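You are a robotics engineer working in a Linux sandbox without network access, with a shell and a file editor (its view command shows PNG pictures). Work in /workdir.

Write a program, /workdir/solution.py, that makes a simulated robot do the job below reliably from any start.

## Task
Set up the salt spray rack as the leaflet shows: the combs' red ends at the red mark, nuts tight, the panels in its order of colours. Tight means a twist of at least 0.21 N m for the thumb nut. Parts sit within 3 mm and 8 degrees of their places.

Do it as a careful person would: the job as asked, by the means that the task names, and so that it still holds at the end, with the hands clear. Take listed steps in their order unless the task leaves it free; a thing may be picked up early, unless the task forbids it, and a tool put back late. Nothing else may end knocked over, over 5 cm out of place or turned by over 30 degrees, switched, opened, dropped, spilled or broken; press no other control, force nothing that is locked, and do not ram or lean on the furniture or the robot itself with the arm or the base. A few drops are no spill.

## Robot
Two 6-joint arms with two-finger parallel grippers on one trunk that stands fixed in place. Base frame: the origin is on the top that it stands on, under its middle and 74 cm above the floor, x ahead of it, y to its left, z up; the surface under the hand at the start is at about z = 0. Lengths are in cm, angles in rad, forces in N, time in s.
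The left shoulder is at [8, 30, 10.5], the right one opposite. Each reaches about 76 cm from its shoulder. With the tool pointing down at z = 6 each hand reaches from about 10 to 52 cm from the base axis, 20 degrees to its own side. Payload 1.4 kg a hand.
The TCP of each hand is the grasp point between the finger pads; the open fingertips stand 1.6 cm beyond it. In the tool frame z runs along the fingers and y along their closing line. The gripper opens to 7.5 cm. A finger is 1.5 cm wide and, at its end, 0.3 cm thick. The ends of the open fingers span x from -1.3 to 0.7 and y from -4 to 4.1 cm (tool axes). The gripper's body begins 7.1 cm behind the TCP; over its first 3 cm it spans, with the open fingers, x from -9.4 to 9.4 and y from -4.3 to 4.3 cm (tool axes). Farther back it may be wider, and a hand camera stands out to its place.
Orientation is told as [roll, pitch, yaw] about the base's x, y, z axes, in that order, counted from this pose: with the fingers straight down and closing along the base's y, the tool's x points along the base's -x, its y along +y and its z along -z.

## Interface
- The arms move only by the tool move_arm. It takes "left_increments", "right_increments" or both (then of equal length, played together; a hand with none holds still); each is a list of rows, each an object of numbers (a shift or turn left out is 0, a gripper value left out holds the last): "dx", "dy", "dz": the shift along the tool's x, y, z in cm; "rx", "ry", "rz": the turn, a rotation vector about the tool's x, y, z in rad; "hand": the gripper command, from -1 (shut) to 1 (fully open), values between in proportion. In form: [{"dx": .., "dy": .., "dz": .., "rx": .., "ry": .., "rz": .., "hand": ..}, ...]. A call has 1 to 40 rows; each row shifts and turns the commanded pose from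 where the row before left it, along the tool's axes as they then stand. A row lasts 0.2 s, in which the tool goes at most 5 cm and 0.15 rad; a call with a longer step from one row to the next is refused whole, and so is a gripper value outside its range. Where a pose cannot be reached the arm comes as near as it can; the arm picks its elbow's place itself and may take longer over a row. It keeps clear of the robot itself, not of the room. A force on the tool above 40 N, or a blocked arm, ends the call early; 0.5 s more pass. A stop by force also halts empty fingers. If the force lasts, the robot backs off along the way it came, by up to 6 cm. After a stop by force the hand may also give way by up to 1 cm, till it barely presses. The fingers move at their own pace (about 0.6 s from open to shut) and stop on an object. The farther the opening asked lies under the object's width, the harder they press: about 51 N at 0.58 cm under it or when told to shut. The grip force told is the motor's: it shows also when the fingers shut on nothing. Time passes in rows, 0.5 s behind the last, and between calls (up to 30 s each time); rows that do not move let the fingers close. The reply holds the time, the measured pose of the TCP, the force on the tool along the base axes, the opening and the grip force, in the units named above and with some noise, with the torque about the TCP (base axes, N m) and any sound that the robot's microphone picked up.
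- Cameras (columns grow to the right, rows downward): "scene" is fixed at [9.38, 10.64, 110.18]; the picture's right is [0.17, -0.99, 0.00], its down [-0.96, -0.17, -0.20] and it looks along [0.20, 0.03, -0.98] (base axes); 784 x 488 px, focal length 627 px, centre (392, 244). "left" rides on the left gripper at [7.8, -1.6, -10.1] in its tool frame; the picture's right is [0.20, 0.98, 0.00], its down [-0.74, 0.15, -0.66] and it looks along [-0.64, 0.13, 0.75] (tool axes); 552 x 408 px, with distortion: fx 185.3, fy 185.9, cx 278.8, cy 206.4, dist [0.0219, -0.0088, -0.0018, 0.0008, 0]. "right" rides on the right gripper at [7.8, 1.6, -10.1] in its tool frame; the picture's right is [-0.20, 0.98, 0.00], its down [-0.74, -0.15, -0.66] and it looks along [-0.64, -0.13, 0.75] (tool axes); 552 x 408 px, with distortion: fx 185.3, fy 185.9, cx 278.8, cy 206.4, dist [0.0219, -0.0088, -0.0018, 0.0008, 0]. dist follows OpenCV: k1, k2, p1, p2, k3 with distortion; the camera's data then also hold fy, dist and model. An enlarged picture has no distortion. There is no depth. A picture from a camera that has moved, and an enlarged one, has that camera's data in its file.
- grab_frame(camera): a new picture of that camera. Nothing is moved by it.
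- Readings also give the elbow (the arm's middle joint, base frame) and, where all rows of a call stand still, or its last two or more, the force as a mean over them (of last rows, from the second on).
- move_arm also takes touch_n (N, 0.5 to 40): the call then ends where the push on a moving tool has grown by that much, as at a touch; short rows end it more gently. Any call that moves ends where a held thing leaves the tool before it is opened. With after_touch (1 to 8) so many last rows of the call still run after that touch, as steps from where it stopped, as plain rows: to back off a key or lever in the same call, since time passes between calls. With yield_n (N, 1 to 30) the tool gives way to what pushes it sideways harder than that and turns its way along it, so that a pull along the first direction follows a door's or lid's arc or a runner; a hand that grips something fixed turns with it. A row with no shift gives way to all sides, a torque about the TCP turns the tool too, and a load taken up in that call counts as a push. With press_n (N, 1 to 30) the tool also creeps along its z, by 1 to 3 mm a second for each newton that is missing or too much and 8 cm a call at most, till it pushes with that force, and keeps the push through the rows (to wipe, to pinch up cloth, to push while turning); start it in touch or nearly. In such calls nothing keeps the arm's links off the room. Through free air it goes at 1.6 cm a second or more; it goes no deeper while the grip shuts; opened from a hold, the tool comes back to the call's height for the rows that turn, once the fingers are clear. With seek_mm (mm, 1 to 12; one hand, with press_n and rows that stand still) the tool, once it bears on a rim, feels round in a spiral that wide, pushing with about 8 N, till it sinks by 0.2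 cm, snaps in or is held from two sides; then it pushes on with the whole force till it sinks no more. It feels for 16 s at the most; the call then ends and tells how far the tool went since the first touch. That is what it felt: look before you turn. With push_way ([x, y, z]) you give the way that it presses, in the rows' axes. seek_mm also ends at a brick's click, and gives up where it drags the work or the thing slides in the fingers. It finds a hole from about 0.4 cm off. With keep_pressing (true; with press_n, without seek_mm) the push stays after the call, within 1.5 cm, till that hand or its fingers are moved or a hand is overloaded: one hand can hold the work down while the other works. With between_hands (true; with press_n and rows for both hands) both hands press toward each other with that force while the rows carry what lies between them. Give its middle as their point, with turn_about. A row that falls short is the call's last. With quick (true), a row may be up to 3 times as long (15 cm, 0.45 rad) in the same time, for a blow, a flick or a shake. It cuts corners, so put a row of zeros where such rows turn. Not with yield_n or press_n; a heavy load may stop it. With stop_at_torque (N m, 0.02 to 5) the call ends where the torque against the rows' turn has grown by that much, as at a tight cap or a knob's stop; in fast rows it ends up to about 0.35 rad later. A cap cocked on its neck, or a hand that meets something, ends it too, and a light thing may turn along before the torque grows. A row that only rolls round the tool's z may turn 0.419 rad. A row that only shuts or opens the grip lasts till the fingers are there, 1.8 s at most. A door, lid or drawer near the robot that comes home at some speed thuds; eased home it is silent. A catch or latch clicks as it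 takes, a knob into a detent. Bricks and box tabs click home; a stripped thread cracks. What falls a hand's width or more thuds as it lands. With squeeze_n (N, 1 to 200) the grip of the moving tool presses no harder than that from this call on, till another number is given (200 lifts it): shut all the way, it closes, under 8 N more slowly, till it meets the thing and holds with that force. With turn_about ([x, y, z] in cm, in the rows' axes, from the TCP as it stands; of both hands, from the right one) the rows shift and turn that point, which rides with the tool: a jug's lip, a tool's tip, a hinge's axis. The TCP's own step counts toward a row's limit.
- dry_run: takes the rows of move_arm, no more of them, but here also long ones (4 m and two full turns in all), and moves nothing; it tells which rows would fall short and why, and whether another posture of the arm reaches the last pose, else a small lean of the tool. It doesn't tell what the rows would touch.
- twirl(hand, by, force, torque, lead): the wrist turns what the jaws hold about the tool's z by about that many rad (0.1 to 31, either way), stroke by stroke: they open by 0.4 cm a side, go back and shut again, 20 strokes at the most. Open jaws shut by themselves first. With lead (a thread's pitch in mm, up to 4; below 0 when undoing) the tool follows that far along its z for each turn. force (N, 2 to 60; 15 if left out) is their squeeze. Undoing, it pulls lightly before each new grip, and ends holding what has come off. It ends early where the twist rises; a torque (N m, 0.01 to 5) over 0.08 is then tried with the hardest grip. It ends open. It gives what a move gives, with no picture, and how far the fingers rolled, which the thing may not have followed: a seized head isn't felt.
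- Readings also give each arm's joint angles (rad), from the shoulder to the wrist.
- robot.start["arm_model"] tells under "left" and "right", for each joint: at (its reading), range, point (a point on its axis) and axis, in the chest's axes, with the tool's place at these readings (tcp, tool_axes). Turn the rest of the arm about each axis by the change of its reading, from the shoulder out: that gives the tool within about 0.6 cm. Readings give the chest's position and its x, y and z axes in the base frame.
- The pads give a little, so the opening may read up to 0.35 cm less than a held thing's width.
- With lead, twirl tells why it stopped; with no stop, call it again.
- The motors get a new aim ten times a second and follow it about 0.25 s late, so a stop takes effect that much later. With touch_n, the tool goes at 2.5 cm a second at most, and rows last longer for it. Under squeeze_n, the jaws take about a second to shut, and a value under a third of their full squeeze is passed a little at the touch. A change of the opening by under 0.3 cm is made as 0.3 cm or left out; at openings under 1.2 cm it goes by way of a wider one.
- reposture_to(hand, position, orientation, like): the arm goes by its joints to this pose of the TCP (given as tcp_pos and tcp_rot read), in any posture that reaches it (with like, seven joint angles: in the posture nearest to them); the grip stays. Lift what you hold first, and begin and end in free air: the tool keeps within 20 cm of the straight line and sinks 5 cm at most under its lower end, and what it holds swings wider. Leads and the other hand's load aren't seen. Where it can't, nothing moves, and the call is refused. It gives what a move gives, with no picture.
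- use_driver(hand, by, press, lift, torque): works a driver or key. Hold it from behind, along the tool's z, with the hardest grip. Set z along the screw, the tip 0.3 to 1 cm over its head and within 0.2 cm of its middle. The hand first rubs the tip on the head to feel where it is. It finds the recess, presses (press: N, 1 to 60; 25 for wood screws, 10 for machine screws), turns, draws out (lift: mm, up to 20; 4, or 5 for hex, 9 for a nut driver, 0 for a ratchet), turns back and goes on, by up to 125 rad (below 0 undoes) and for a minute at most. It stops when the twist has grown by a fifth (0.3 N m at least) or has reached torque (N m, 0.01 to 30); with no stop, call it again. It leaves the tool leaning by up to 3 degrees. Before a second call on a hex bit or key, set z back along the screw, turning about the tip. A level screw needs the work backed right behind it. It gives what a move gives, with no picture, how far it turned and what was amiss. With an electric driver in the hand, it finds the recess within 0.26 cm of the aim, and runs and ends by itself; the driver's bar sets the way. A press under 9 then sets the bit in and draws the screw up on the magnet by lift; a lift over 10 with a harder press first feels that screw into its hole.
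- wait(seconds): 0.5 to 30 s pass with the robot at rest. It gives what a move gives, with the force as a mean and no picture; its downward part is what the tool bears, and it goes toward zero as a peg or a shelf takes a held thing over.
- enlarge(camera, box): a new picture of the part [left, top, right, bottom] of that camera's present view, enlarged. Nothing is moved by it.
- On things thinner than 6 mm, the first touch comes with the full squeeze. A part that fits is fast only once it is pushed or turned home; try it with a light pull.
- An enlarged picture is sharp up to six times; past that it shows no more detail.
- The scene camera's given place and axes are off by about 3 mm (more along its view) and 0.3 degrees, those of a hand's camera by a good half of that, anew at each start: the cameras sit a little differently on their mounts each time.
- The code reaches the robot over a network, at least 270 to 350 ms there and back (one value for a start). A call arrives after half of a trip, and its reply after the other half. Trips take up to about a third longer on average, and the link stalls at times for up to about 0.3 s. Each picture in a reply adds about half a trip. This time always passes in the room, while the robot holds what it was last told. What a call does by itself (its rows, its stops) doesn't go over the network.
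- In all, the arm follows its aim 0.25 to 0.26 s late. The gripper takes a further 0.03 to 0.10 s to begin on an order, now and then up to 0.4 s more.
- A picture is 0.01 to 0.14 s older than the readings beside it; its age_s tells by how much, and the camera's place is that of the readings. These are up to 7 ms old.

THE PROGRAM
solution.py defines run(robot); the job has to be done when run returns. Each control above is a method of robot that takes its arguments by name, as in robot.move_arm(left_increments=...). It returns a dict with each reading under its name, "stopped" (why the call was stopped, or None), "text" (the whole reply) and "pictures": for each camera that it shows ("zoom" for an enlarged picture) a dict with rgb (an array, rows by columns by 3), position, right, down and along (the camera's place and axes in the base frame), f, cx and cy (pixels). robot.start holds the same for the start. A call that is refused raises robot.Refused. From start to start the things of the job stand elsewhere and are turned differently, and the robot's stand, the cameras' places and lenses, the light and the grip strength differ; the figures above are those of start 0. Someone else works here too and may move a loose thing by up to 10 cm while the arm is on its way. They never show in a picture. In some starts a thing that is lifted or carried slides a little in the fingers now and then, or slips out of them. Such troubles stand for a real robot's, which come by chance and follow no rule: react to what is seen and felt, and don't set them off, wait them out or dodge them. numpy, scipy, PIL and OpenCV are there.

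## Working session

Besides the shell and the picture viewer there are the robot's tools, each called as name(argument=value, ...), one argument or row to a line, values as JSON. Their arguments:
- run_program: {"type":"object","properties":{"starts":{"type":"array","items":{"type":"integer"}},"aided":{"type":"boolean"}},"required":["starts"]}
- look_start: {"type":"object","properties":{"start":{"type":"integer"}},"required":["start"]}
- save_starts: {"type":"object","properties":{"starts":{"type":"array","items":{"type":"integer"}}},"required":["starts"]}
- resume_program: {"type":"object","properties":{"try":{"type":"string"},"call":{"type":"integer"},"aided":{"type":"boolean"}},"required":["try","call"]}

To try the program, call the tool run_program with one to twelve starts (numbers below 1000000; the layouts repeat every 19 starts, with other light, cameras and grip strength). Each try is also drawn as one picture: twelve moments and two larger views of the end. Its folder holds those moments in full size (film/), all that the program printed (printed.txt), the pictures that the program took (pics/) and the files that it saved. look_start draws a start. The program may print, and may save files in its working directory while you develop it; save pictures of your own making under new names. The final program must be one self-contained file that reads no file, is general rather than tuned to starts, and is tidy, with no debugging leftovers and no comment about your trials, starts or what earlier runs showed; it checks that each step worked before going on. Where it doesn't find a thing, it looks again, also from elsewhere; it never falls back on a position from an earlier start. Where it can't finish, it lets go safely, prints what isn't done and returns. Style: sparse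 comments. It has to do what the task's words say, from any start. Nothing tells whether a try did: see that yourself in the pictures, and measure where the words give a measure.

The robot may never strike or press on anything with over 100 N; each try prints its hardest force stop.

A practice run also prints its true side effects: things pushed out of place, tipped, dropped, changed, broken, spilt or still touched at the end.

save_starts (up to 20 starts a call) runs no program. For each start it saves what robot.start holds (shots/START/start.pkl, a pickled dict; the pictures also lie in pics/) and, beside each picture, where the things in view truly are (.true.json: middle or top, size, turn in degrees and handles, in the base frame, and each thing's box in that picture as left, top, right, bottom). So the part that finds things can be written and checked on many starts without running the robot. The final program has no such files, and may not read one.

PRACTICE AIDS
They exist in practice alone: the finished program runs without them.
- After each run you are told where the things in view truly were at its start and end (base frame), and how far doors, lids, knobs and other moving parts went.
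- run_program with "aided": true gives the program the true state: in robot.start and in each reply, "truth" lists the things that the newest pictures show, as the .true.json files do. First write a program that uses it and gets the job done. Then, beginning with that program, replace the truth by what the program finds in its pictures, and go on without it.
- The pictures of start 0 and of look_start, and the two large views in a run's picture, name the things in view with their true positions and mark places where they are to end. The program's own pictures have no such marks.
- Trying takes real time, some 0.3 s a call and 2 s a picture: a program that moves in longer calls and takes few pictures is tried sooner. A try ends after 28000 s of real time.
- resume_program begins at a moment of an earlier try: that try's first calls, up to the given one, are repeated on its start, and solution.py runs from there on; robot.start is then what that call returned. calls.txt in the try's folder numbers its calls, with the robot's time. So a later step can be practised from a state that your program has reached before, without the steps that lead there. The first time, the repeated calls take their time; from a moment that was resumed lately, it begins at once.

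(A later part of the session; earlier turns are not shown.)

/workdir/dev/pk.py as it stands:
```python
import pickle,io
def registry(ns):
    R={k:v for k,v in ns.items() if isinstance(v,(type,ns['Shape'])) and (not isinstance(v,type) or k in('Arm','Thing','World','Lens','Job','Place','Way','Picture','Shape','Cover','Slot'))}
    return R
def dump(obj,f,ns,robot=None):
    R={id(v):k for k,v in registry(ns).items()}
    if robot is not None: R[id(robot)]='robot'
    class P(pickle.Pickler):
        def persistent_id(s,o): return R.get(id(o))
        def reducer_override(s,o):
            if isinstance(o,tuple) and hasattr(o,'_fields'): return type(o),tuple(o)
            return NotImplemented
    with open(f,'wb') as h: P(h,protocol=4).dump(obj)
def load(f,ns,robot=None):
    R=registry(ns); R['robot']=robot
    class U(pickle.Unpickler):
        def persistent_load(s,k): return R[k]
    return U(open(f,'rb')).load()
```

```bash
cd /workdir; sed -n 1,400p src/p7_job*
```

```text
# ---------------------------------------------------------------- the job

COLOURS = {"red": (0.6, 0, -1.1), "blue": (-0.3, 0.38, -1.0), "green": (-0.55, -0.3, -0.75),
           "gold": (0.1, -0.45, -0.7), "silver": (-0.1, -0.02, -0.7), "black": (-0.05, -0.03, -1.35)}

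THREAD, PITCH, TIGHT = 0.7, 0.125, 0.35
NUT_GRIP, NUT_OPENING, NUT_STEP = 2.45, 3.7, 0.13
SIDE_BIAS = 0.04  # the pictures put a panel this much too far toward the rack's -y
IN_ITS_SLOT = np.array([0.4, 1.0, 0.25, 0.05, 0.12, 0.05])
SUNK = {CYLINDER: 0.33, FUNNEL: 0.3, NUT: 0.35}


def name_colours(tints):
    """Gives six tints one name each, or None if that is in doubt."""
    if tints[:, 3].min() < 40:
        return None
    cost = (((tints[:, None, :3] / tints[:, None, 3:] - np.array(list(COLOURS.values()))) * [1, 1, 0.5]) ** 2).sum(2)
    orders = np.array(list(itertools.permutations(range(6))))
    totals = cost[np.arange(6), orders].sum(1)
    best, second = np.argsort(totals)[:2]
    return [list(COLOURS)[i] for i in orders[best]] if totals[second] - totals[best] > 0.06 else None


def around(point, radius):
    return point + box(-radius, radius, -radius, radius, -0.5 * radius, 0.5 * radius)


class Job:
    def __init__(self, robot):
        self.robot, self.world = robot, World(robot)
        self.arms, self.base = self.world.arms, self.world.base
        self.placed, self.order, self.turning = {}, None, None

    # ------------------------------------------------------------ moving

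    def travel(self, arm, q):
        for _ in range(4):
            arm.resync()
            room = Room(self.world, arm)
            try:
                arm.follow(room.paced(room.route(arm.q, q)))
            except Barred:
                continue
            if np.abs(arm.q - q).max() < 2.5 * DEG:
                return
        raise Trouble(f"the {arm.name} arm does not get there")

    def glide(self, arm, poses, step=0.8, learn=False):
        """Moves the tool along straight lines through some poses."""
        arm.resync()
        rows, last = [], arm.true_tool()
        for pose in poses:
            d = untwist(inv(last) @ pose)
            count = int(max(norm(d[:3]), 12 * norm(d[3:])) / step) + 1
            rows += [blend(last, pose, t) for t in np.arange(1, count + 1) / count]
            last = pose
        Q, room = arm.reach(np.array(rows))
        if room[-1] < -0.03:
            raise Trouble(f"out of reach of the {arm.name} arm")
        arm.follow(np.clip(Q, LOW, HIGH), learn)

    def stand_off(self, arm, pose, distances):
        """Goes to the first of the poses at these distances that is in reach and clear."""
        Q, room = arm.reach(np.array([pose(d) for d in distances]))
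        clear = Room(self.world, arm).clearance(Q, 1.0)
        good = np.flatnonzero((room > 0.01) & (clear >= clear[-1] - 0.05))
        if not len(good):
            raise Trouble(f"out of reach of the {arm.name} arm")
        self.travel(arm, Q[good[0]])
        return distances[good[0]]

    def park(self, arm):
        if np.abs(arm.q - REST).max() > 0.06:
            self.travel(arm, REST)

    # ------------------------------------------------------------ looking

    def look(self, camera, points=None, things=None, handled=None):
        picture = self.world.shoot(camera, points)
        seen = self.world.review(picture, things, handled)
        if things is None:
            if not self.world.surveyed:
                self.world.measure_table(picture)
            self.world.search_all(picture)
        return seen

    def viewpoint(self, point):
        """An empty arm and joint angles from which its camera sees a point well."""
        options = []
        for arm in self.arms:
            if not arm.held:
                Q = RNG.uniform([-1.7, -0.9, -0.8, -1.3, -0.7, -1.8], [1.7, 0.9, 1.0, -0.15, 0.7, 1.8], (8000, 6))
                T = arm.true_tool(Q)
                Y = apply(inv(T @ arm.camera.local), point[None])[:, 0]
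                U, rise = arm.camera.lens.pixels(Y), unit((T @ arm.camera.local)[:, :3, 3] - point)[:, 2]
                good = (Y[:, 2] > 10) & (np.abs(U - [276, 105]) < [150, 60]).all(1) & (T[:, 2, 3] > 14)
                cost = np.abs(norm(Y, axis=1) - 24) + 15 * np.abs(rise - 0.8) + RNG.uniform(0, 12, len(Q))
                best = np.flatnonzero(good)[np.argsort(cost[good])[:30]]
                if len(best):
                    options += [(cost[i], arm, Q[i]) for i in best[Room(self.world, arm).clearance(Q[best]) > 3]]
        for _, arm, q in sorted(options, key=first):
            pose = arm.true_tool(q) @ arm.camera.local
            if not self.world.cover(arm.camera, pose=pose).hides(apply(inv(pose), point[None] + 3 * UP))[0]:
                return arm, q
        return min(options, key=first)[1:] if options else None

    def face(self, point):
        """Brings a hand's camera to where it sees a point well, if that can be done."""
        choice = self.viewpoint(point)
        if choice is None:
            return self.world.cameras["scene"]
        arm, q = choice
        if not self.world.other(arm).held:
            self.park(self.world.other(arm))
        arm.open(OPEN)
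        self.travel(arm, q)
        return arm.camera

    def look_at(self, point, radius):
        camera = self.face(point)
        seen = self.look(camera)
        return {**seen, **{t: s for t, s in self.look(camera, around(point, radius)).items() if s is not None}}

    def look_round(self, wanted, tries):
        """Looks from here and there, most of all where little has been seen, till these things are found."""
        world = self.world
        for _ in range(tries):
            unsure = [t for t in wanted if t.known and t.sightings < 2]
            if unsure:
                self.look_at(unsure[0].pose[:3, 3], 10)
            elif all(t.known for t in wanted):
                return
            else:
                odds = world.interest ** 2 * world.over_table(world.cells)
                self.look_at(world.cells[RNG.choice(len(odds), p=odds / odds.sum())], 12)

    def survey(self):
        world, scene = self.world, self.world.cameras["scene"]
        for arm in self.arms:
            arm.resync()
            arm.follow([arm.q + [0, -0.15, -0.1, 0, 0, 0], REST])
        self.look(scene)
        for y in np.linspace(world.table[0] + 25, world.table[1] - 25, 3):
            self.look(scene, box(5, 58, y - 20, y + 20, 0, 5))
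        for arm in self.arms:
            for swing in (-0.85, 0, 0.85):
                q = REST + [swing * arm.side, 0, 0, 0, 0, 0]
                if Room(world, arm).clearance(q)[0] > 2 and (swing <= 0 or abs(world.table[arm.side > 0]) > 60):
                    self.travel(arm, q)
                    self.look(arm.camera)
            self.park(arm)
        self.look_round(world.things, 14)
        world.surveyed = True

    def colour_order(self):
        """Reads the leaflet's row of panels from the red end, and names the panels."""
        world, panels = self.world, self.world.all(PANEL)
        for _ in range(8):
            order, names = name_colours(world.leaflet.tints), name_colours(np.array([p.tints[0] for p in panels]))
            if order and names:
                for panel, name in zip(panels, names):
                    panel.colour = name
                self.order = [panels[names.index(colour)] for colour in order]
                return
            self.look_round([world.leaflet, world.block], 10)
            thing, point = (world.block, 6 * UP) if order else (world.leaflet, LEAFLET.patches[3][0])
            if thing.known:
                self.look_at(apply(thing.pose, point[None])[0], 10)
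        raise Trouble("the colours cannot be told")

    # ------------------------------------------------------------ taking

    def grasp(self, thing, way):
        world, arm, handling = self.world, way.arm, HANDLING[thing.shape]
        approach, planned = handling.twins[way.twin] @ handling.approaches[way.family], thing.pose

        def goal(back):
            return thing.pose @ approach @ shift(z=-back)

        def check(seen):
            if True not in seen and thing.known and not isinstance(thing.parent, Arm):
                world.doubt(thing)
            if True not in seen or not thing.known or moved(thing.shape, planned, thing.pose) > 1.3:
                raise Trouble(f"the {thing} is not where it was")

        def close_look():
            return self.look(arm.camera, around(goal(-1)[:3, 3], 3.5), [thing], thing.parent and thing).get(thing)

        def settle(back):
            return arm.settle(arm.reach(goal(back))[0], shift(z=0.8), np.array([0.12, 0.09, 0.12, 0.02, 0.03, 0.02]), 4)

        arm.open(way.opening)
        back = self.stand_off(arm, goal, (7, 5, BACK))
        check([self.look(arm.camera).get(thing), thing.known and close_look()])
        above = goal(BACK)
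        try:
            tight = way.opening - handling.spans[way.family] < 1.5
            self.glide(arm, [goal(back - 0.7), goal(2.5 if tight else 1.5)], learn=True)
            check([close_look() is not False])
            if tight:
                settle(2.5)
            self.glide(arm, [goal(0)], 0.5)
            if settle(0) > 4:
                raise Trouble(f"the fingers do not get round the {thing}")
            if thing.shape is PANEL and thing.parent is None and abs(thing.pose[2, 2]) < 0.1:
                self.glide(arm, [shift(z=-0.45) @ arm.true_tool()], 0.2)  # the tips have to be on the table
            arm.shut(handling.squeeze)
            if abs(arm.width + 0.1 - handling.widths[way.family]) > 0.45:
                raise Trouble(f"the fingers missed the {thing}")
        except Trouble:
            arm.open(way.opening)
            if (inv(above) @ arm.true_tool())[2, 3] > 0.5:
                self.glide(arm, [above])
            raise
        slip = untwist(inv(goal(0)) @ arm.true_tool()) * [1, 0, 1, 0, 1, 0]
        G, thing.last, thing.home = handling.grips[way.family], thing.pose, (thing.parent, thing.local)
        A = adjoint(G @ shift(z=0.8))
        world.put(thing, arm, inv(G @ twist(slip)), A @ spread([0.15, 0.03, 0.15], [1, 2, 1]) @ A.T)
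        arm.held, arm.family = thing, way.family

    def find_again(self, arm, thing):
        """Seeks a part around its supposed place, with ever more leeway. None if the pictures cannot tell."""
        frame, seen = np.vstack([around(corner, 2) for corner in apply(thing.pose, np.vstack(thing.shape.corners))]), []
        for points in (frame, None):
            seen.append(self.world.observe(self.world.shoot(arm.camera, points), thing, LEEWAYS))
            if seen[-1]:
                return True
        return False if False in seen else None

    def check_hold(self, arm):
        seen = self.find_again(arm, arm.held)
        if seen is False or not (seen or self.holds(arm)):
            raise Trouble(f"the {arm.held} is not seen in the hand")

    def pick(self, thing, way):
        self.park(self.world.other(way.arm))
        lift = lift_of(thing)
        self.grasp(thing, way)
        self.glide(way.arm, [shift(*lift) @ way.arm.true_tool()], 0.6)
        self.check_hold(way.arm)

    def let_go(self, arm, thing):
        """Opens as wide as there is room for, and draws back."""
        arm.held = None
        poses = arm.true_tool() @ shift(z=-np.array([0, 1, 2, BACK]))
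        room, Q = Room(self.world, arm, without=thing), arm.reach(poses)[0]
        width = min(arm.width, HANDLING[thing.shape].widths.max()) + 0.1
        gaps = [gap for gap in (2.8, 2.0, 1.2) if room.clearance(Q, 1.0, width + gap).min() > 0.35]
        arm.open(width + max(gaps, default=LET_GO))
        self.glide(arm, poses[-1:])

    def hand_over(self, thing, pose, way):
        giver = thing.parent
        self.park(way.arm)
        self.travel(giver, giver.reach(pose)[0])
        self.check_hold(giver)
        self.world.passing = True
        try:
            self.grasp(thing, way)
            self.let_go(giver, thing)
            self.check_hold(way.arm)
        finally:
            self.park(giver if way.arm.held else way.arm)
            self.world.passing = False

    # ------------------------------------------------------------ setting down

    def offset(self, thing, place):
        """A part's pose in its place's frame, turned to the nearest pose that looks the same."""
        M = inv(frame_of(place)) @ thing.pose
        if thing.shape.round:
            return M @ rz(-np.arctan2(M[1, 0] - M[0, 1], M[0, 0] + M[1, 1]))
        return max(M @ np.array(thing.shape.twins), key=np.trace)

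    def heights(self, thing, place):
        """How far the corners of a part's underside are above where they belong."""
        return (apply(self.offset(thing, place), thing.shape.feet) - thing.shape.feet)[:, 2]

    def seated(self, thing, place, within=0.25):
        M = self.offset(thing, place)
        if thing.shape is FUNNEL:
            return norm((M @ shift(z=4))[:3, 3] - 4 * UP) < within + 0.25 and norm(untwist(M)[3:]) < 5 * DEG
        return (norm(M[:2, 3]) < within + (0 if thing.shape is PANEL else 0.15) and norm(untwist(M)[3:]) < 6 * DEG
                and abs(self.heights(thing, place).max()) < within + 0.3 * (M[2, 3] < 0))

    def inside(self, thing, place):
        """Whether a part's underside has passed the rim of its seat."""
        heights = self.heights(thing, place)
        return heights.max() < place.depth - SUNK.get(thing.shape, 0.17) or heights.min() < 0.05

    def watch(self, arm, thing, place, width=1.0):
        """Close looks at a part and its seat."""
        things = [place.parent, *self.world.children(place.parent), *([thing] if thing.parent is arm else [])]
        F = frame_of(place) @ shift(z=place.depth)
        spots = {COMB: [(-11, 0, 1, 5), (11, 0, 1, 5)], PANEL: [(0, 0, 1.5, 5)], FUNNEL: [(0, 0, 1.5, 5)]}
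        frames = [around(apply(F, np.array([s[:3]]))[0], width * s[3]) for s in spots.get(thing.shape, [(0, 0, 0, 4.5)])]
        if thing.shape is CYLINDER:
            frames = [np.vstack([*frames, apply(thing.pose, circle(2.2, 10.5))])]
        if thing.shape is COMB:
            self.look(self.world.cameras["scene"], np.vstack(frames), things)
        seen = [self.look(arm.camera, frame, things, thing) for frame in frames]
        return any(s.get(thing) for s in seen)

    def steer(self, arm, thing, place, goal, looks):
        """Corrects the arm, and looks again while that takes much, till the part in hand is at its goal."""
        tolerance = HANDLING[thing.shape].tolerance
        for _ in range(max(looks, 1)):
            if looks and not self.watch(arm, thing, place):
                self.check_hold(arm)
            if looks and self.inside(thing, place) and norm(self.offset(thing, place)[:2, 3]) < 0.25:
                return
            frame = inv(goal()) @ frame_of(place) @ shift(z=(inv(frame_of(place)) @ goal() @ thing.local)[2, 3])
            error = np.abs(untwist(inv(arm.true_tool() @ frame) @ goal() @ frame) / tolerance).max()
            arm.settle(arm.reach(goal())[0], frame, 0.8 * tolerance)
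            if error < 2.5:
                return

    def bring(self, arm, thing, place, twin):
        """Carries a part to just above its seat; returns the tool's pose for any height of the part."""
        def goal(height):
            return frame_of(place) @ shift(z=height) @ twin @ inv(thing.local)

        self.park(self.world.other(arm))
        planned = frame_of(place)
        above = self.stand_off(arm, goal, place.depth + np.array([4, 2.5, 1.2]))
        seen = self.look(arm.camera)
        if not seen.get(thing):
            self.check_hold(arm)
        if place.parent:
            if not place.parent.known or seen.get(place.parent) is False or moved(thing.shape, planned, frame_of(place)) > 1.3:
                raise Trouble(f"the {place.parent} is not where it was")
            if any(self.sits(t, place) for t in self.world.all(thing.shape)):
                raise Trouble(f"the place of the {thing} is taken")
            self.watch(arm, thing, place, 1 if thing.shape is COMB else 1.8)
        self.glide(arm, [goal(above - 0.5), goal(place.depth + 0.55)], 0.6, learn=True)
        return goal

    def set_down(self, thing, place, twin):
        arm, world = thing.parent, self.world
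        self.glide(arm, [self.bring(arm, thing, place, twin)(-0.15)], 0.3)
        pose = shift(z=-place.pose[2, 3]) @ place.pose @ twin
        pose[:2, 3] = thing.pose[:2, 3]
        world.put(thing, None, pose, world.on_table(thing.shape, pose, 0.3, 2))
        arm.relax()
        self.let_go(arm, thing)
        self.look(arm.camera)

    def enter(self, arm, thing, place, goal):
        """Feels for the seat's mouth, aims anew by where the part is seen to touch, and pushes it home."""
        aim, yaw, drifts, pushes = np.zeros(2), 0.0, [], []

        def hover():
            F = frame_of(place)
            q = arm.reach(F @ shift(*aim) @ rz(yaw) @ inv(F) @ goal(place.depth))[0]
            return arm.true_tool(q - arm.lowering(q, apply(thing.local, thing.shape.feet), 0.3))

        for attempt in range(7 if thing.shape is COMB else 12):
            self.steer(arm, thing, place, hover, 4 * (attempt % 4 == 0 or attempt - 1 in pushes))
            start, aimed = arm.q, aim + ((thing.pose - hover() @ thing.local)[:3, 3] @ frame_of(place)[:3, :2])
            if not self.inside(thing, place):
                drop = self.offset(thing, place)[2, 3] - place.depth + 0.45 + SUNK.get(thing.shape, 0.17)
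                arm.follow([start + arm.lowering(start, apply(thing.local, thing.shape.feet).mean(0)[None], drop)], learn=False)
            if thing.shape is COMB and not self.inside(thing, place):
                arm.wiggle(2 * DEG)
            if self.inside(thing, place):
                if self.push_home(arm, thing, place, goal):
                    return
                pushes.append(attempt)
                if len(pushes) > 3:
                    break
            drifts.append(self.touching(arm, thing, place) - aimed)
            scatter = RNG.normal(size=3) * min(0.015 * attempt + 0.03 * len(pushes), 0.1)
            aim, yaw = np.clip(-np.mean(drifts[-3:], 0), -0.4, 0.4) + scatter[:2], scatter[2] / 15
            if attempt in pushes:
                self.draw_out(arm, thing, place, 0.5)
            else:
                arm.follow([start], learn=False)
        raise Trouble(f"the {thing} does not go into its place")

    def touching(self, arm, thing, place):
        """Where a part rests on its seat's rim. The camera judges distance worst, but the height is known."""
        before = self.world.snapshot()
        self.world.loosen(thing, spread(0.1, 0.3))
        self.watch(arm, thing, place)
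        sight = unit((thing.pose - arm.camera.pose)[:3, 3]) @ frame_of(place)[:3, :3]
        high = self.heights(thing, place).mean() - place.depth
        high = np.clip(high, -0.2, 0.2) * (high > -0.5)
        miss = self.offset(thing, place)[:2, 3] - sight[:2] * high / min(sight[2], -0.6)
        self.world.restore(before)
        return miss

    def push_home(self, arm, thing, place, goal):
        """Goes down step by step as long as the part follows; True if it ends in its seat."""
        slides = thing.shape is PANEL
        across = shift(*frame_of(place)[:3, :2] @ (np.clip(self.offset(thing, place)[:2, 3], -0.1, 0.1) * [1, not slides]))
        lowest = 0.4 if slides else -0.3
        for step in itertools.count(0.9, 0.4):
            height = self.offset(thing, place)[2, 3]
```

```bash
cd /workdir; sed -n 400,771p src/p7_job*
```

```text
            height = self.offset(thing, place)[2, 3]
            self.glide(arm, [across @ goal(max(height - step, lowest))], 0.3)
            if height - step < lowest or self.offset(thing, place)[2, 3] > height - 0.25:
                break
        if slides:
            return self.line_up(arm, thing, place, lambda height: across @ goal(height))
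        for further in (0.7, 0):
            self.world.loosen(thing, self.world.slack(thing, 0.3))
            arm.travel += 0.1
            self.watch(arm, thing, place)
            if self.seated(thing, place, 0.6 if thing.shape is BAR else 0.25):
                return True
            if further:
                self.glide(arm, [across @ goal(max(self.offset(thing, place)[2, 3] - 1.2, -further))], 0.3)
        return False

    def line_up(self, arm, panel, slot, goal, stood=None):
        """Slides a panel along its slot, just off the bottom, and lets it down so that it lands in the middle."""
        def lowered(depth):
            return arm.q + arm.lowering(arm.q, panel.local[None, :3, 3], depth)

        self.watch(arm, panel, slot)
        bias = SIDE_BIAS + (0 if stood is None else np.clip(stood - self.offset(panel, slot)[1, 3], -0.25, 0.25))
        level = max(self.offset(panel, slot)[2, 3] + 0.1, 0.35)
        if level > 1.8:
            return False
        for attempt in range(5):
            _, side, height = self.offset(panel, slot)[:3, 3]
            landing = (inv(frame_of(slot)) @ arm.true_tool(lowered(height)) @ panel.local)[1, 3] + bias
            if abs(landing) < 0.07 + 0.02 * attempt:
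                break
            aim = shift(*frame_of(slot)[:3, 1] * (side - landing)) @ goal(level)
            arm.settle(arm.reach(aim)[0], panel.local, np.array([0.2, 0.05, 0.15, DEG, 2 * DEG, 2 * DEG]), 5)
            self.watch(arm, panel, slot)
        while (height := self.offset(panel, slot)[2, 3]) > -0.05:
            arm.follow([lowered(min(height + 0.2, 0.45))], learn=False)
            if self.offset(panel, slot)[2, 3] > height - 0.2:
                break
        return True

    def shift_over(self, panel, way, slot):
        """Centres a panel that stands in its slot."""
        arm, stood = way.arm, self.offset(panel, slot)[1, 3]
        self.park(self.world.other(arm))
        self.grasp(panel, way)
        twin = inv(self.offset(panel, slot)) @ inv(frame_of(slot)) @ panel.pose
        self.line_up(arm, panel, slot, lambda height: frame_of(slot) @ shift(z=height) @ twin @ inv(panel.local), stood)
        self.leave(arm, panel, slot)

    def insert(self, thing, place, twin):
        arm = thing.parent
        goal = self.bring(arm, thing, place, twin)
        try:
            self.enter(arm, thing, place, goal)
        except Trouble:
            self.draw_out(arm, thing, place, 1.2)
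            raise
        self.leave(arm, thing, place)

    def draw_out(self, arm, thing, place, clear):
        rise = place.depth + clear - self.offset(thing, place)[2, 3]
        self.glide(arm, [shift(*frame_of(place)[:3, 2] * rise) @ arm.true_tool()], 0.4)

    def leave(self, arm, thing, place):
        world = self.world
        arm.relax()
        world.attach(thing, place.parent)
        if thing.shape is PANEL:
            lean = 2.8 * DEG * (place.parent is self.base)  # it leans on by the play of its slot
            pose = place.pose @ shift(-lean, self.offset(thing, place)[1, 3]) @ ry(lean)
            world.put(thing, place.parent, pose, spread([0.05, 0.08, 0.04], [0.3, 0.7, 0.4]))
        elif thing.shape is BAR:
            pose = shift(z=-self.offset(thing, place)[2, 3]) @ thing.local
            world.put(thing, place.parent, pose, spread([0.08, 0.1, 0.03], [0.8, 0.8, 2]))
        else:
            fall = 0.06 + abs(self.offset(thing, place)[2, 3]) * (thing.shape is not NUT)
            world.loosen(thing, spread([0.06, 0.06, fall], {COMB: 0.2, FUNNEL: 3}.get(thing.shape, 2)))
        thing.home = (place.parent, thing.local)
        if thing.shape is NUT:
            arm.held, self.turning = None, (arm, thing)
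            return
        self.let_go(arm, thing)
        if not self.watch(arm, thing, place) and not self.find_again(arm, thing):
            world.forget(thing)
            raise Trouble(f"the {thing} is not seen in its place")

    # ------------------------------------------------------------ nuts

    def sweep(self, arm, nut, place):
        """The turns about the stud, in clockwise order, through which the hand is clear down to the last stroke."""
        angles = np.arange(0, 2 * np.pi, NUT_STEP)
        Q, room = arm.reach(frame_of(place) @ shift(z=NUT_GRIP - THREAD) @ rz(angles) @ DOWN)
        clear = Room(self.world, arm, without=nut, partner=REST).clearance(Q, 1.0, NUT_OPENING)
        order = np.argsort(-Q[:, 5])
        good = ((room > 0.04) & (clear > 0.02))[order]
        runs = [run for run in np.split(np.arange(len(order)), np.flatnonzero(np.diff(good)) + 1) if good[run[0]]]
        return angles[order[max(runs, key=len)]] if runs else []

    def twist_on(self, arm, Q, friction):
        """One stroke, in small steps wherever the nut resists; returns the twist and how far it turned."""
        start, rest, twists, easy = arm.q, list(Q[1:]), [0.0], True
        while rest and np.mean(twists[-2:]) < TIGHT:
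            try:
                arm.follow(rest if easy else rest[:1], learn=False, **(dict(stop_at_torque=0.15) if easy else {}))
                rest = [] if easy else rest[1:]
            except Stopped:
                if arm.width < 2 or not easy:
                    raise
                rest = [q for q in rest[1:] if q[5] < arm.q[5] - 0.5 * NUT_STEP]
            twists.append(arm.torque[2] - friction)
            easy = not easy and max(twists[-2:]) < 0.07
        return np.mean(twists[-2:]), start[5] - arm.q[5]

    def free_nut(self):
        if self.turning:
            self.let_go(*self.turning)
            self.turning = None

    def tighten(self, nut, place):
        def grips(angles, lower=0.0):
            return frame_of(place) @ shift(z=self.offset(nut, place)[2, 3] + NUT_GRIP - lower) @ rz(angles) @ DOWN

        def near(arm):
            return self.turning == (arm, nut)

        arm, angles = max(((a, self.sweep(a, nut, place)) for a in self.arms), key=lambda s: len(s[1]) + 15 * near(s[0]) * (len(s[1]) > 6))
        if len(angles) < 4:
            raise Trouble("there is no room to turn the nut")
        if not near(arm) or np.abs(arm.reach(grips(angles))[0] - arm.q).max(1).min() > 0.15:
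            self.free_nut()
        arm.open(NUT_OPENING)
        if not self.turning:
            self.park(self.world.other(arm))
            self.stand_off(arm, lambda back: grips(angles[-1], -back), (BACK, 2.0))
            self.look(arm.camera)
            self.watch(arm, nut, place)
            self.glide(arm, [grips(angles[-1])], 0.5)
        total, frictions, self.turning = 0.0, [0.12], (arm, nut)
        for stroke in itertools.count():
            arm.resync()
            Q = arm.reach(grips(angles, -0.1))[0]
            arm.follow(Q[max(np.abs(Q - arm.q).max(1).argmin(), 1)::-1], learn=False)
            frictions.append(-arm.torque[2])
            if stroke % 3 == 0:
                self.world.loosen(nut, spread([0.02, 0.02, 0.1], 0.3))
                self.watch(arm, nut, place)
            arm.settle(arm.reach(grips(angles[0]))[0], shift(z=1.3), np.array([0.15, 0.2, 0.15, 0.03, 0.03, 0.1]), 4)
            arm.shut(200)
            if abs(arm.width - 2.7) > 0.3:
                raise Trouble("the fingers missed the nut")
            caught = self.offset(nut, place)[2, 3] < -0.3 and total < 45
            twist, turned = self.twist_on(arm, arm.reach(grips(angles, 0 if caught else 0.15))[0], max(np.median(frictions), 0.1))
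            total += turned
            nut.local = shift(z=-min(turned * PITCH / (2 * np.pi), max(self.offset(nut, place)[2, 3] + THREAD, 0))) @ nut.local
            arm.relax(NUT_OPENING)
            if twist >= TIGHT or total > 70:
                break
        self.free_nut()
        self.world.loosen(nut, spread([0.02, 0.02, 0.15], 0.3))
        self.watch(arm, nut, place)
        if twist < TIGHT or self.offset(nut, place)[2, 3] > 0.3 - THREAD:
            raise Trouble("the nut is not tight on its bar")

    # ------------------------------------------------------------ the steps

    def sits(self, thing, place, grace=0.0):
        if not thing.known or isinstance(thing.parent, Arm):
            return False
        if thing.shape is NUT:
            return norm(self.offset(thing, place)[:2, 3]) < 0.4 and -1 < self.offset(thing, place)[2, 3] < 0.4
        return self.seated(thing, place, grace + (0.2 if thing.shape is PANEL else 0.3))

    def occupants(self, parts, place):
        return [t for t in parts if t.known and t.parent is place.parent and norm(self.offset(t, place)[:3, 3]) < 2.5]

    def look_again(self, thing, place):
        self.free_nut()
        self.world.loosen(thing, self.world.slack(thing, 2))
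        for _ in range(2):
            self.look_at(frame_of(place)[:3, 3], 15 if thing.shape is COMB else 6)

    def advance(self, parts, place, chance):
        """Makes the next move that brings one of some equal parts nearer to a place."""
        self.free_nut()
        self.look_round([self.base], 10)
        if not any(t.known for t in parts):
            self.look_round(parts, 10)
        if not self.base.known or not any(t.known for t in parts):
            raise Trouble(f"the base or a {parts[0]} is not found")
        thing, plan = next_move(self.world, parts, place, list(self.placed), chance)
        if not plan:
            if not isinstance(thing.parent, Arm) and not self.look_at(thing.pose[:3, 3], 8).get(thing) and thing.known:
                self.world.forget(thing)
            raise Trouble(f"no way to bring the {thing} to its place")
        self.carry_out(thing, plan)

    def carry_out(self, thing, plan):
        _, way, (where, how) = plan
        if isinstance(where, Slot) and thing.parent is self.base and (np.abs(untwist(self.offset(thing, where))) < IN_ITS_SLOT).all():
            self.shift_over(thing, way, where)
        elif not isinstance(thing.parent, Arm):
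            self.pick(thing, way)
        elif isinstance(how, Way):
            self.hand_over(thing, where, how)
        elif where.parent:
            self.insert(thing, where, how)
        else:
            self.set_down(thing, where, how)

    def put_aside(self):
        for arm in self.arms:
            if arm.held and (plan := Planner(self.world, arm.held, 0.5).aside(arm.held.last[:3, 3])):
                self.carry_out(arm.held, plan)

    def deliver(self, parts, place, moves):
        """Brings one of some equal parts into a place; False if so many moves are not enough."""
        troubles = []
        for move in range(moves):
            try:
                for thing in self.occupants(parts, place):
                    if thing.shape is not PANEL and not self.sits(thing, place):
                        self.look_again(thing, place)
                for thing in parts:
                    if self.sits(thing, place, 0.15 * (thing.shape is PANEL and move > 0)):  # panels are inspected later
                        if thing.shape is NUT:
                            self.tighten(thing, place)
                        self.placed[thing] = place
                        return True
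                if troubles[-3:] in ([True] * 3, [False] * 3):
                    troubles = []
                    self.stand_down()
                    self.look(self.world.cameras["scene"])
                self.advance(self.occupants(parts, place) or parts, place, 0.2 + 0.3 * max(move - 1, 0))
            except Trouble as trouble:
                print("trying anew:", trouble)
                self.recover()
                troubles.append(any(arm.held for arm in self.arms))
        return False

    def recover(self):
        """Finds out what the hands still hold, and looks for what is lost."""
        for _ in range(3):
            try:
                self.free_nut()
                for arm in self.arms:
                    thing = arm.held
                    if thing and thing.parent is not arm:
                        self.let_go(arm, thing)
                    elif thing and not self.holds(arm):
                        print(f"the {thing} has left the hand")
                        self.seek_fallen(arm, thing)
                for panel in self.world.all(PANEL):
                    if panel.local is None:
                        self.seek_panel(panel)
                if not all(t.known for t in self.world.things):
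                    self.look(self.world.cameras["scene"])
                    self.look_round([t for t in self.world.things if t.last is not None], 3)
                return
            except Trouble as trouble:
                print("trying anew:", trouble)

    def seek_fallen(self, arm, thing):
        """Looks first in the seat or socket that the part came from, then on the table."""
        world, fell, (parent, local) = self.world, thing.pose, thing.home
        arm.held = None
        if thing.shape is not PANEL and world.vacant(thing) and norm((parent.pose @ local - fell)[:3, 3]) < 9:
            world.put(thing, parent, local, spread(0.1, 1.5))
            if self.find_again(arm, thing):
                return
        world.put(thing, None, fell, spread(1, 1))
        world.forget(thing)
        if thing.shape is not PANEL:
            self.look(arm.camera)

    def seek_panel(self, panel):
        views = []
        while len(views) < 6 and not (len(views) > 2 and self.world.search_tipped(views[-4:], panel)):
            picture = self.world.shoot(self.face(np.r_[panel.last[:2, 3], 4]))
            self.world.review(picture)
            views.append(View(self.world, picture, panel))

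    def holds(self, arm):
        arm.play([arm.command])
        return arm.width > max(HANDLING[arm.held.shape].widths[arm.family] - 0.6, 0.04)

    def fit_all(self, shape):
        for pose in SEATS[shape]:
            parts, place = [t for t in self.world.all(shape) if t not in self.placed], Place(self.base, pose, HANDLING[shape].depth)
            if not any(np.allclose(p.pose, pose) for p in self.placed.values()) and not self.deliver(parts, place, 30):
                raise Trouble(f"a {shape.name} could not be put in its place")

    def fit_panels(self):
        """Fills the slots from the far end, but leaves for later a panel that is hard to get at."""
        failures = 0
        while waiting := [(p, Slot(self.world, x)) for p, x in zip(self.order, SLOTS) if p not in self.placed]:
            options = []
            for panel, slot in sorted(waiting[::-1], key=lambda w: w[0].parent is self.world.block):
                plan = panel.known and self.base.known and Planner(self.world, panel, 0.2).plan(slot)
                options.append((plan[0] * (panel.parent is self.world.block) if plan else np.inf, panel, slot))
                if options[-1][0] < 6:
                    break
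            _, panel, slot = min(options, key=first)
            failures += not self.deliver([panel], slot, 10)
            if failures > 5:
                raise Trouble(f"the {panel} could not be put in its place")

    def overview(self):
        """Swings the arms aside and takes a close look at the panels from above."""
        world, middle = self.world, self.base.pose[:3, 3]
        for arm in self.arms:
            Q = REST + np.outer([0, 0.85, 1.3], np.eye(6)[0] * arm.side)
            away = np.minimum(norm(arm.tool(Q)[:, :2, 3] - middle[:2], axis=1), 36) * (Room(world, arm).clearance(Q) > 2)
            self.travel(arm, Q[away.argmax()])
        for panel in world.children(self.base):
            world.loosen(panel, spread([0, 0.1, 0], 0) * (panel.shape is PANEL))
        self.look(world.cameras["scene"], apply(self.base.pose, box(-16, 16, -8.5, 3, 0, 11)), [self.base, *world.children(self.base)])

    def inspect(self):
        """Looks at the rack from here and there, and strikes off the parts that do not sit well."""
        self.look_round([self.base], 10)
        for x in (-6, 6):
            self.look_at(apply(self.base.pose, np.array([[x, -1, 5]]))[0], 12)
        self.overview()
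        for thing, place in list(self.placed.items()):
            if thing.shape in (PANEL, FUNNEL) and not self.sits(thing, place, 0.02):
                print(f"the {thing} does not sit well")
                del self.placed[thing]

    def missing(self):
        return [t for t in self.world.things if t.shape in HANDLING and not (t in self.placed and self.sits(t, self.placed[t], 0.1))]

    def persist(self, step):
        for _ in range(3):
            try:
                return step()
            except Trouble as trouble:
                print("trying anew:", trouble)
                self.recover()

    def work(self):
        if not self.world.surveyed:
            self.persist(self.survey)
        if not self.order:
            self.persist(self.colour_order)
        if not self.order:
            raise Trouble("the order of the panels is not known")
        for shape in (COMB, BAR, NUT):
            self.fit_all(shape)
        for shapes in ((), (CYLINDER, FUNNEL)):
            for _ in range(5):
                self.fit_panels()
                for shape in shapes:
                    self.fit_all(shape)
                count = len(self.placed)
                self.persist(self.inspect)
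                if len(self.placed) == count:
                    break

    def stand_down(self):
        self.put_aside()
        for arm in self.arms:
            self.park(arm)


def run(robot):
    job = Job(robot)
    try:
        job.work()
    except (Trouble, robot.Refused, np.linalg.LinAlgError) as trouble:
        print("giving up:", trouble)
    job.persist(job.stand_down)
    print("not done: " + ", ".join(map(str, job.missing())) if job.missing() else "the rack is set up")
```

```bash
cd /workdir; ls; ls dev | head -150; cat dev/harness.py; cat dev/e11.py; cat dev/cfg.py; cat dev/lg.sh; cat dev/build.sh; cat dev/ed.py
```

```text
dev
pics
runs
shots
solution.py
src
src_047
src_049
start0
view
worlds
__pycache__
a1.py
a2.py
a3.py
a4.py
a5.py
a6.py
a7.py
a8.py
a9.py
b1.py
b2.py
build.sh
c1.py
cal.pkl
cfg.py
dims.py
dr1.py
dr2.py
dr3.py
dr4.py
dr5.py
dr6.py
ds.py
e1.py
e10.py
e11.py
e12.py
e13.py
e14.py
e15.py
e16.py
e17.py
e18.py
e19.py
e2.py
e20.py
e21.py
e22.py
e23.py
e24.py
e25.py
e26.py
e27.py
e28.py
e29.py
e3.py
e30.py
e31.py
e4.py
e5.py
e6.py
e7.py
e8.py
e9.py
ed.py
f1.py
fake.py
fin.py
fv.py
g1.py
g2.py
gn.py
gn2.py
gn3.py
gn4.py
harness.py
hist.py
ins.py
k.py
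kin0.py
lg.sh
lint.py
lk.py
m1.py
m2.py
m3.py
m4.py
mkworlds.py
mos.py
ortho.py
pk.py
qs.py
sheet.py
slide.py
src_copy.txt
t1.py
t10.py
t11.py
t12.py
t13.py
t14.py
t15.py
t16.py
t2.py
t3.py
t4.py
t5.py
t6.py
t7.py
t8.py
t9.py
top.py
tr.py
tr2.py
tr3.py
v0.py
views.pkl
viz.py
why.py
y1.py
y10.py
y11.py
y12.py
y13.py
y14.py
y15.py
y16.py
y17.py
y18.py
y19.py
y2.py
y20.py
y21.py
y22.py
y23.py
y24.py
y25.py
y26.py
y3.py
y4.py
y5.py
y6.py
y7.py
y8.py
y9.py

# ======== development harness ========
import sys as _sys, time as _time, traceback as _tb, functools as _ft, os as _os, pickle as _pickle
_sys.path.insert(0, '/workdir/dev')
import pk as _pk
np.set_printoptions(precision=2, suppress=True, linewidth=200)
_LOG = open('log.txt', 'a', buffering=1); _os.makedirs('st', exist_ok=True)
class _Proxy:
    def __init__(s, robot, n=0): s._r, s.n, s.t, s.start, s.Refused, s.job, s.truth, s.last = robot, n, robot.start.get('t', 0), robot.start, robot.Refused, None, None, None
    def __getattr__(s, name):
        f = getattr(s._r, name)
        def call(**k):
            if name in ('grab_frame', 'enlarge') and s.job is not None and DUMP_LOOKS:
                w = s.job.world; P = w.P; w.P = P.astype(np.float32); _pk.dump(s.job, f'st/look{s.n+1}.pkl', globals(), s); w.P = P
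            s.n += 1
            try: r = f(**k)
            except s.Refused as e: log('REFUSED', name, e); raise
            s.t = r.get('t', s.t); s.last = r
            if r.get('truth'): s.truth = r['truth']
            if name == 'dry_run' and 'short' in r['text']: log('DRY', r['text'][:160])
            if name == 'reposture_to': log('resync', k['hand'])
            if r.get('stopped'): log('STOPPED', name, r['stopped'])
            for line in r['text'].split('\n'):
                if 'sound' in line or 'heard' in line or 'microphone' in line: log('SOUND', line[:200])
            return r
        return call
_R = None; _DEPTH = [0]; DUMP_LOOKS = True
def _s(x):
    if isinstance(x, Thing): return f'{x}{_R.job.world.things.index(x)}' if x.shape else x.name
    if isinstance(x, Arm): return x.name
    if isinstance(x, Way): return f'way({x.cost:.1f} {x.arm.name} f{x.family} t{x.twin} o{x.opening:.1f})'
    if isinstance(x, (Place, Slot)): return f'place({x.parent} {x.pose[:3,3]})'
    if isinstance(x, Shape): return x.name
    if isinstance(x, dict): return '{' + ' '.join(f'{_s(k)}:{_s(v)}' for k, v in x.items() if v is not None) + '}'
    if isinstance(x, np.ndarray): return str(x) if x.size < 7 else (str(x[:3, 3]) if x.shape == (4, 4) else '.')
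    if isinstance(x, (list, tuple)): return '[' + ' '.join(map(_s, x[:6])) + ']'
    if isinstance(x, float): return f'{x:.2f}'
    return '.' if callable(x) or isinstance(x, Picture) else str(x)
def log(*a): print(f'{_R.n:4d} {_R.t:5.0f}s', ' ' * _DEPTH[0], *map(_s, a), file=_LOG)
def trace(cls, names, before=True, after=None, save=False):
    for name in names.split():
        def wrap(f, name=name):
            @_ft.wraps(f)
            def g(self, *a, **k):
                if save: _pk.dump(_R.job, f'st/job{_R.n}.pkl', globals(), _R)
                if before: log(name + ('*' if save else ''), *a)
                _DEPTH[0] += before
                try: r = f(self, *a, **k)
                except Trouble as e: _DEPTH[0] -= before; log(name, 'TROUBLE', e); raise
                _DEPTH[0] -= before
                if after: after(name, self, a, r)
                return r
            return g
        if hasattr(cls, name): setattr(cls, name, wrap(getattr(cls, name)))
def _off(name, job, a, r):
    arm, thing, place = a[:3]
    if thing.known:
        d = untwist(job.offset(thing, place)); M, H = job.world.relative(thing, place.parent); sd = np.sqrt(np.abs(np.diag(H @ job.world.P @ H.T)))
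        log(' =', name, r, d[:3], d[3:] / DEG, 'sd', sd[:3], sd[3:] / DEG)
trace(Job, 'deliver survey colour_order inspect', save=True)
trace(Job, 'pick insert set_down hand_over screw tighten', save=True)
trace(Job, 'grasp check_hold let_go enter push_home draw_out bring leave recover look_at park line_up find_again seek_fallen seek_panel shift_over look_again')
trace(Job, 'watch', False, _off)
trace(Job, 'look', False, lambda n, j, a, r: log('look', a[0], 'zoom' if len(a) > 1 and a[1] is not None else '', r))
trace(Job, 'travel glide', False, lambda n, j, a, r: log(n, a[0], a[0].true_tool(), (a[0].q / DEG).round()))
def _h(n, j, a, r):
    d = untwist(j.offset(a[0], a[1])); f = _sys._getframe(2)
    if f.f_code.co_name == 'enter' and 'if self.inside(' in _SRC[f.f_lineno - 1]: log(' touch %.2f' % (j.heights(a[0], a[1]).max() - a[1].depth), d[:3], d[3:] / DEG, 'aim', f.f_locals['aim'], f.f_locals['aimed'])
_SRC = open('/workdir/dev/src_copy.txt').read().split('\n')
trace(Job, 'inside', False, _h)
trace(Arm, 'wiggle')
trace(World, 'search_home', False, lambda n, w, a, r: r and log('found at home', a[1], a[1].pose))
trace(World, 'forget')
trace(World, 'search_tipped', False, lambda n, w, a, r: log('tipped', r, *([a[1], a[1].parent, apply(a[1].pose, 5 * UP[None])[0], 'up', a[1].pose[:3, 2], 'n', a[1].pose[:3, 0]] if r else [])))
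trace(Job, 'touching', False, lambda n, j, a, r: log(' seen', r))
trace(Job, 'twist_on', False, lambda n, j, a, r: log('stroke', a[2], r))
trace(Arm, 'settle', False, lambda n, arm, a, r: log(n, r))
trace(Arm, 'shut open', False, lambda n, arm, a, r: log(n, a[0], '->', arm.width))
trace(World, 'search', False, lambda n, w, a, r: r and log('found', a[1], a[1].pose))
trace(Planner, 'plan', False, lambda n, p, a, r: log('plan', p.thing, r))
def begin(robot, state=None):
    global _R
    _R = _Proxy(robot)
    if state:
        _R.n = int(state.split('/')[-1].replace('job', '').replace('look', '').split('.')[0]) - ('/look' in state); _R.job = _pk.load(state, globals(), _R)
        _R.job.world.P = _R.job.world.P.astype(float)
        for o, d in [(t, dict(home=(None, None))) for t in _R.job.world.things] + [(_R.job, dict(turning=None)), (_R.job.world, dict(passing=False))] + [(a, dict(synced=True, barred=[], angles=robot.start[a.name + '_joint angles'])) for a in _R.job.arms]:
            for k, v in d.items(): o.__dict__.setdefault(k, v)
    else: _R.job = Job(_R)
    return _R.job
def save(name): _pk.dump(_R.job, name, globals(), _R)
def _ov(n, j, a, r):
    for t, place in j.placed.items():
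        if t.shape is PANEL and t.known:
            d = untwist(j.offset(t, place)); log('INSPECT', t, d[:3], d[3:] / DEG, 'h %.2f' % j.heights(t, place).max(), 'ok' if j.sits(t, place, 0.02) else 'BAD')
trace(Job, 'overview', False, _ov)
STATE = None; LIMIT = 8
try: exec(open('/workdir/dev/cfg.py').read())
except FileNotFoundError: pass
def run(robot):
    job = begin(robot, STATE)
    n = [0]; rec = Job.recover
    def recover(self):
        n[0] += 1
        if n[0] > LIMIT: raise SystemExit
        rec(self)
    Job.recover = recover
    try:
        try: job.work()
        except Trouble as e: print('giving up', e, _R.n)
        job.persist(job.stand_down)
    except SystemExit: print('exit', _R.n)
    print('missing', list(map(str, job.missing())), _R.n)
    save(f'st/job{_R.n}.pkl')
STATE=None; LIMIT=14
#!/bin/bash
# lg.sh RUN FROM TO [extra-exclude]
awk -v a=$2 -v b=$3 '$1>=a && $1<=b' /workdir/runs/$1/log.txt | grep -v "${4:- glide\| open\| shut\| look \| park}" | sed -E 's/ +/ /g; s/place\([a-z]+ \[[^]]*\]\)//; s/ sd .*//; s/\[ /[/g; s/ \]/]/g' | cut -c1-${W:-150}
#!/bin/bash
cd /workdir/src; cat p[0-9]_*.py > /tmp/t.py
cp /tmp/t.py /workdir/dev/src_copy.txt
if [ -n "$1" ]; then cat /tmp/t.py /workdir/dev/harness.py /workdir/dev/$1 > /workdir/solution.py; fi
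def sub(p, a, b, n=1):
    p='/workdir/src/'+[f for f in __import__('os').listdir('/workdir/src') if f.startswith(p)][0]
    s=open(p).read()
    assert s.count(a)>=1, ('missing', a[:60])
    assert n==0 or s.count(a)==n, ('count', s.count(a), a[:60])
    open(p,'w').write(s.replace(a,b))
def between(p, a, b, new):
    p='/workdir/src/'+[f for f in __import__('os').listdir('/workdir/src') if f.startswith(p)][0]
    s=open(p).read()
    i=s.index(a); j=s.index(b,i+1) if b else len(s)
    open(p,'w').write(s[:i]+new+s[j:])
```

```bash
cd /workdir; cat dev/lk.py dev/y25.py dev/tr3.py; grep -n "def make_block" -A32 src/p2_shapes*; grep -n "^PANEL" -B2 -A6 src/p2_shapes*; grep -n BLOCK_SLOTS src/p2*
```

```text
from viz import *
import pk,json,os
def state(run,n):
    j=pk.load(f'../runs/{run}/st/look{n}.pkl',vars(TT)); j.world.P=j.world.P.astype(float); return j
def data(run,n):
    L=sorted(glob.glob(f'../runs/{run}/pics/*.json')); base=int(open(f'../runs/{run}/calls.txt').readline().split()[0])
    looks=sorted(int(f.split('look')[-1][:-4]) for f in glob.glob(f'../runs/{run}/st/look*.pkl'))
    L=[f for f in L if not f.split('/')[-1].startswith('000')]; L.sort(key=lambda f:int(f.split('/')[-1].split('_')[0]))
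    f=L[len(L)-len(looks)+looks.index(n)]; d=json.load(open(f)); d['rgb']=cv2.imread(f[:-4]+'png')[:,:,::-1].copy(); return d
def picture(run,n):
    j=state(run,n); w=j.world; d=data(run,n)
    eye=min(w.cameras.values(),key=lambda c:norm((c.lens.given if c.parent is None else c.parent.tool(c.parent.q)@c.mount)[:3,3]-d['position']))
    p=Picture(d,eye)
    if eye.parent: eye.parent.note(eye.parent.q,p.given@inv(eye.mount))
    w.age(); return j,p
if __name__=='__main__':
    ims=[]; run=sys.argv[1]
    for a in sys.argv[2:]:
        raw=a.endswith('r'); n=int(a.rstrip('rb')); j,p=picture(run,n)
        if not raw and not a.endswith('b'): j.world.review(p)
        im=overlay(j.world,p,552/p.size[0]) if not raw else cv2.resize(p.rgb,None,fx=552/p.size[0],fy=552/p.size[0]); cv2.putText(im,a,(4,16),0,0.6,(255,255,0),2); ims.append(im)
    tile(ims,2)
from lk import *
run,idx,a,b=sys.argv[1],*map(int,sys.argv[2:5])
looks=sorted(int(f.split('look')[-1][:-4]) for f in glob.glob(f'../runs/{run}/st/look*.pkl'))
last=None;prev=None
for n in [k for k in looks if a<=k<=b]:
    j=state(run,n); w=j.world; t=w.things[idx]
    if t.parent is not w.base: continue
    slot=Slot(w,SLOTS[j.order.index(t)]); d=untwist(j.offset(t,slot)); sd=np.sqrt(np.diag(w.P)[t.slot])
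    if last is None or np.abs(d[:3]-last).max()>0.035: print('after',prev,d[:3].round(2),(d[3:]/DEG).round(1),'sd',sd[:3].round(2)); last=d[:3]
    prev=n
from tr2 import *
T={
56:([25.7,40.0,27.4,12.5],[28.8,26.4,24.4,26.1],[26.3,34.4,26.3,30.9,26.6,27.4,26.8,23.9,27.0,20.4,27.2,16.9]),
57:([24.9,32.3,22.9,4.7],[26.1,18.4,21.8,18.8],[24.6,26.7,24.3,23.2,24.0,19.7,23.7,16.2,23.5,12.7,23.3,9.2]),
58:([27.9,25.3,27.5,-2.2],[29.9,11.5,25.5,11.6],[27.9,19.6,27.8,16.1,27.7,12.6,27.6,9.1,27.4,5.6,27.6,2.1]),
59:([29.6,44.7,30.0,17.2],[32.0,31.0,27.6,30.9],[29.7,39.1,29.7,35.6,29.8,32.1,29.8,28.6,30.0,25.1,30.1,21.6]),
62:([29.4,45.7,29.9,18.1],[27.4,31.8,31.8,31.8],[29.5,39.9,29.6,36.4,29.6,32.9,29.7,29.4,29.9,25.9,29.9,22.4]),
64:([18.4,-10.9,17.8,-38.5],[16.0,-24.7,20.4,-24.7],[18.3,-16.6,18.4,-20.1,18.4,-23.6,18.2,-27.1,18.1,-30.6,18.0,-34.1]),
65:([25.8,-6.4,18.4,-32.9],[20.0,-19.1,24.2,-20.3],[24.4,-11.9,23.4,-15.2,22.3,-18.6,21.5,-22.0,20.5,-25.4,19.7,-28.8]),
66:([21.8,46.5,20.5,18.9],[18.9,32.7,23.3,32.5],[21.5,40.7,21.3,37.2,21.4,33.7,21.2,30.2,20.9,26.7,21.0,23.2]),
67:([27.5,3.2,27.0,-24.3],[25.1,-10.6,29.4,-10.6],[27.5,-2.5,27.4,-6.0,27.3,-9.5,27.4,-13.0,27.2,-16.5,27.2,-20.0]),
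68:([20.8,-5.8,25.5,-32.8],[20.9,-19.6,25.3,-18.9],[21.7,-11.3,22.3,-14.7,22.8,-18.2,23.7,-21.6,24.1,-25.1,24.7,-28.5]),
72:([22.9,-19.4,24.2,8.2],[25.8,-5.6,21.4,-5.4],[23.3,-13.6,23.4,-10.1,23.6,-6.6,23.7,-3.1,23.9,0.4,24.1,3.9])}
for s in T: print(s,lateral(T[s]).round(2))
print(np.mean([lateral(T[s]) for s in T]),np.std([lateral(T[s]) for s in T]))
209:def make_block(filled=()):
210-    s = Shape("block")
211-    s.solid(box(-11.5, 11.5, -2.5, 2.5, 0, 0.6), SOLID, above=0.1)
212-    for x in BLOCK_SLOTS:
213-        s.solid(box(x - 0.93, x + 0.93, -2.5, 2.5, 0, 2.6), PLAIN, above=1)
214-    s.anchor, s.colour, s.pitch = np.array([-10, 0, 2.0]), SOLID, 4 * DEG
215-    s.spot(grid(np.linspace(-11, 11, 8), (-1.8, 1.8), [0.8]), SOLID, 0.4 if filled else 1)
216-    s.spot(np.vstack([grid(BLOCK_SLOTS, (-5, 5), [0.5]), grid((-13.5, 13.5), (-2, 2), [0.5])]), SOLID, -0.3 if filled else -0.8)
217-    for x in filled:
218-        s.solid(box(x - 0.1, x + 0.1, -3.5, 3.5, 0.6, 10.6), SOLID)
219-        s.spot(grid([x], (-2.7, 0, 2.7), (6, 9.7)), PAINT, 0.5 / len(filled))
220-        s.spot(grid([x], (-2.7, 0, 2.7), (6, 9.7)), SOLID, 0.4 / len(filled))
221-        s.spot(grid([x], (-5, 5), [10]), SOLID, -0.25 / len(filled))
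222-    if len(filled) == len(BLOCK_SLOTS):
223-        s.anchor, s.colour = np.array([-10, 0, 8.0]), PAINT
224-    return s
225-
226-
227-def make_stand():
228-    s = Shape("stand")
229-    s.solid(box(-7, 7, -2.5, 2.5, 0, 0.8), SOLID)
230-    for x in (-4.5, 4.5):
231-        s.solid(lathe([(1.2, 0.8), (1.2, 4.8)], (x, 0), 20), PLAIN, above=1)
232-        s.outline(circle(0.92, 4.8, (x, 0), 20), DARK)
233-    s.anchor, s.colour, s.pitch = np.array([0, 0, 0.8]), SOLID, 8 * DEG
234-    s.spot(grid(np.linspace(-6.4, 6.4, 6), (-1.9, 1.9), [0.6]), SOLID, 0.75)
235-    s.spot(grid((-4.5, 4.5), [0], [4.8]), DARK, 0.25)
236-    s.spot(np.vstack([grid((-6, -2, 2, 6), (-3.9, 3.9), [0.4]), grid((-8.4, 8.4), (-1.5, 1.5), [0.4])]), SOLID, -0.8)
237-    return s
238-
239-
240-def make_leaflet():
241-    s = Shape("leaflet")
279-
280-BASE, COMB, BAR, NUT, CYLINDER, FUNNEL = make_base(), make_comb(), make_bar(), make_nut(), make_cylinder(), make_funnel()
281:PANEL, BLOCK, STAND, LEAFLET, FINGER, PALM = make_panel(), make_block(), make_stand(), make_leaflet(), make_finger(), make_palm()
282-MIRROR = np.diag([1.0, -1, 1, 1])
283-SEATS = {COMB: shift(0, GROOVES, PLATE), BAR: shift([-STUD_X, STUD_X], STUD_Y, PLATE + 1.5),
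284-         NUT: shift([-STUD_X, STUD_X], STUD_Y, STUD_TOP - 0.8),
285-         CYLINDER: shift([-RING_X, RING_X], RING_Y, PLATE), FUNNEL: shift([-RING_X, RING_X], RING_Y, PLATE + 5.68)}
286-
287-
12:BLOCK_SLOTS = -10.0 + 4.0 * np.arange(6)
212:    for x in BLOCK_SLOTS:
216:    s.spot(np.vstack([grid(BLOCK_SLOTS, (-5, 5), [0.5]), grid((-13.5, 13.5), (-2, 2), [0.5])]), SOLID, -0.3 if filled else -0.8)
222:    if len(filled) == len(BLOCK_SLOTS):
```

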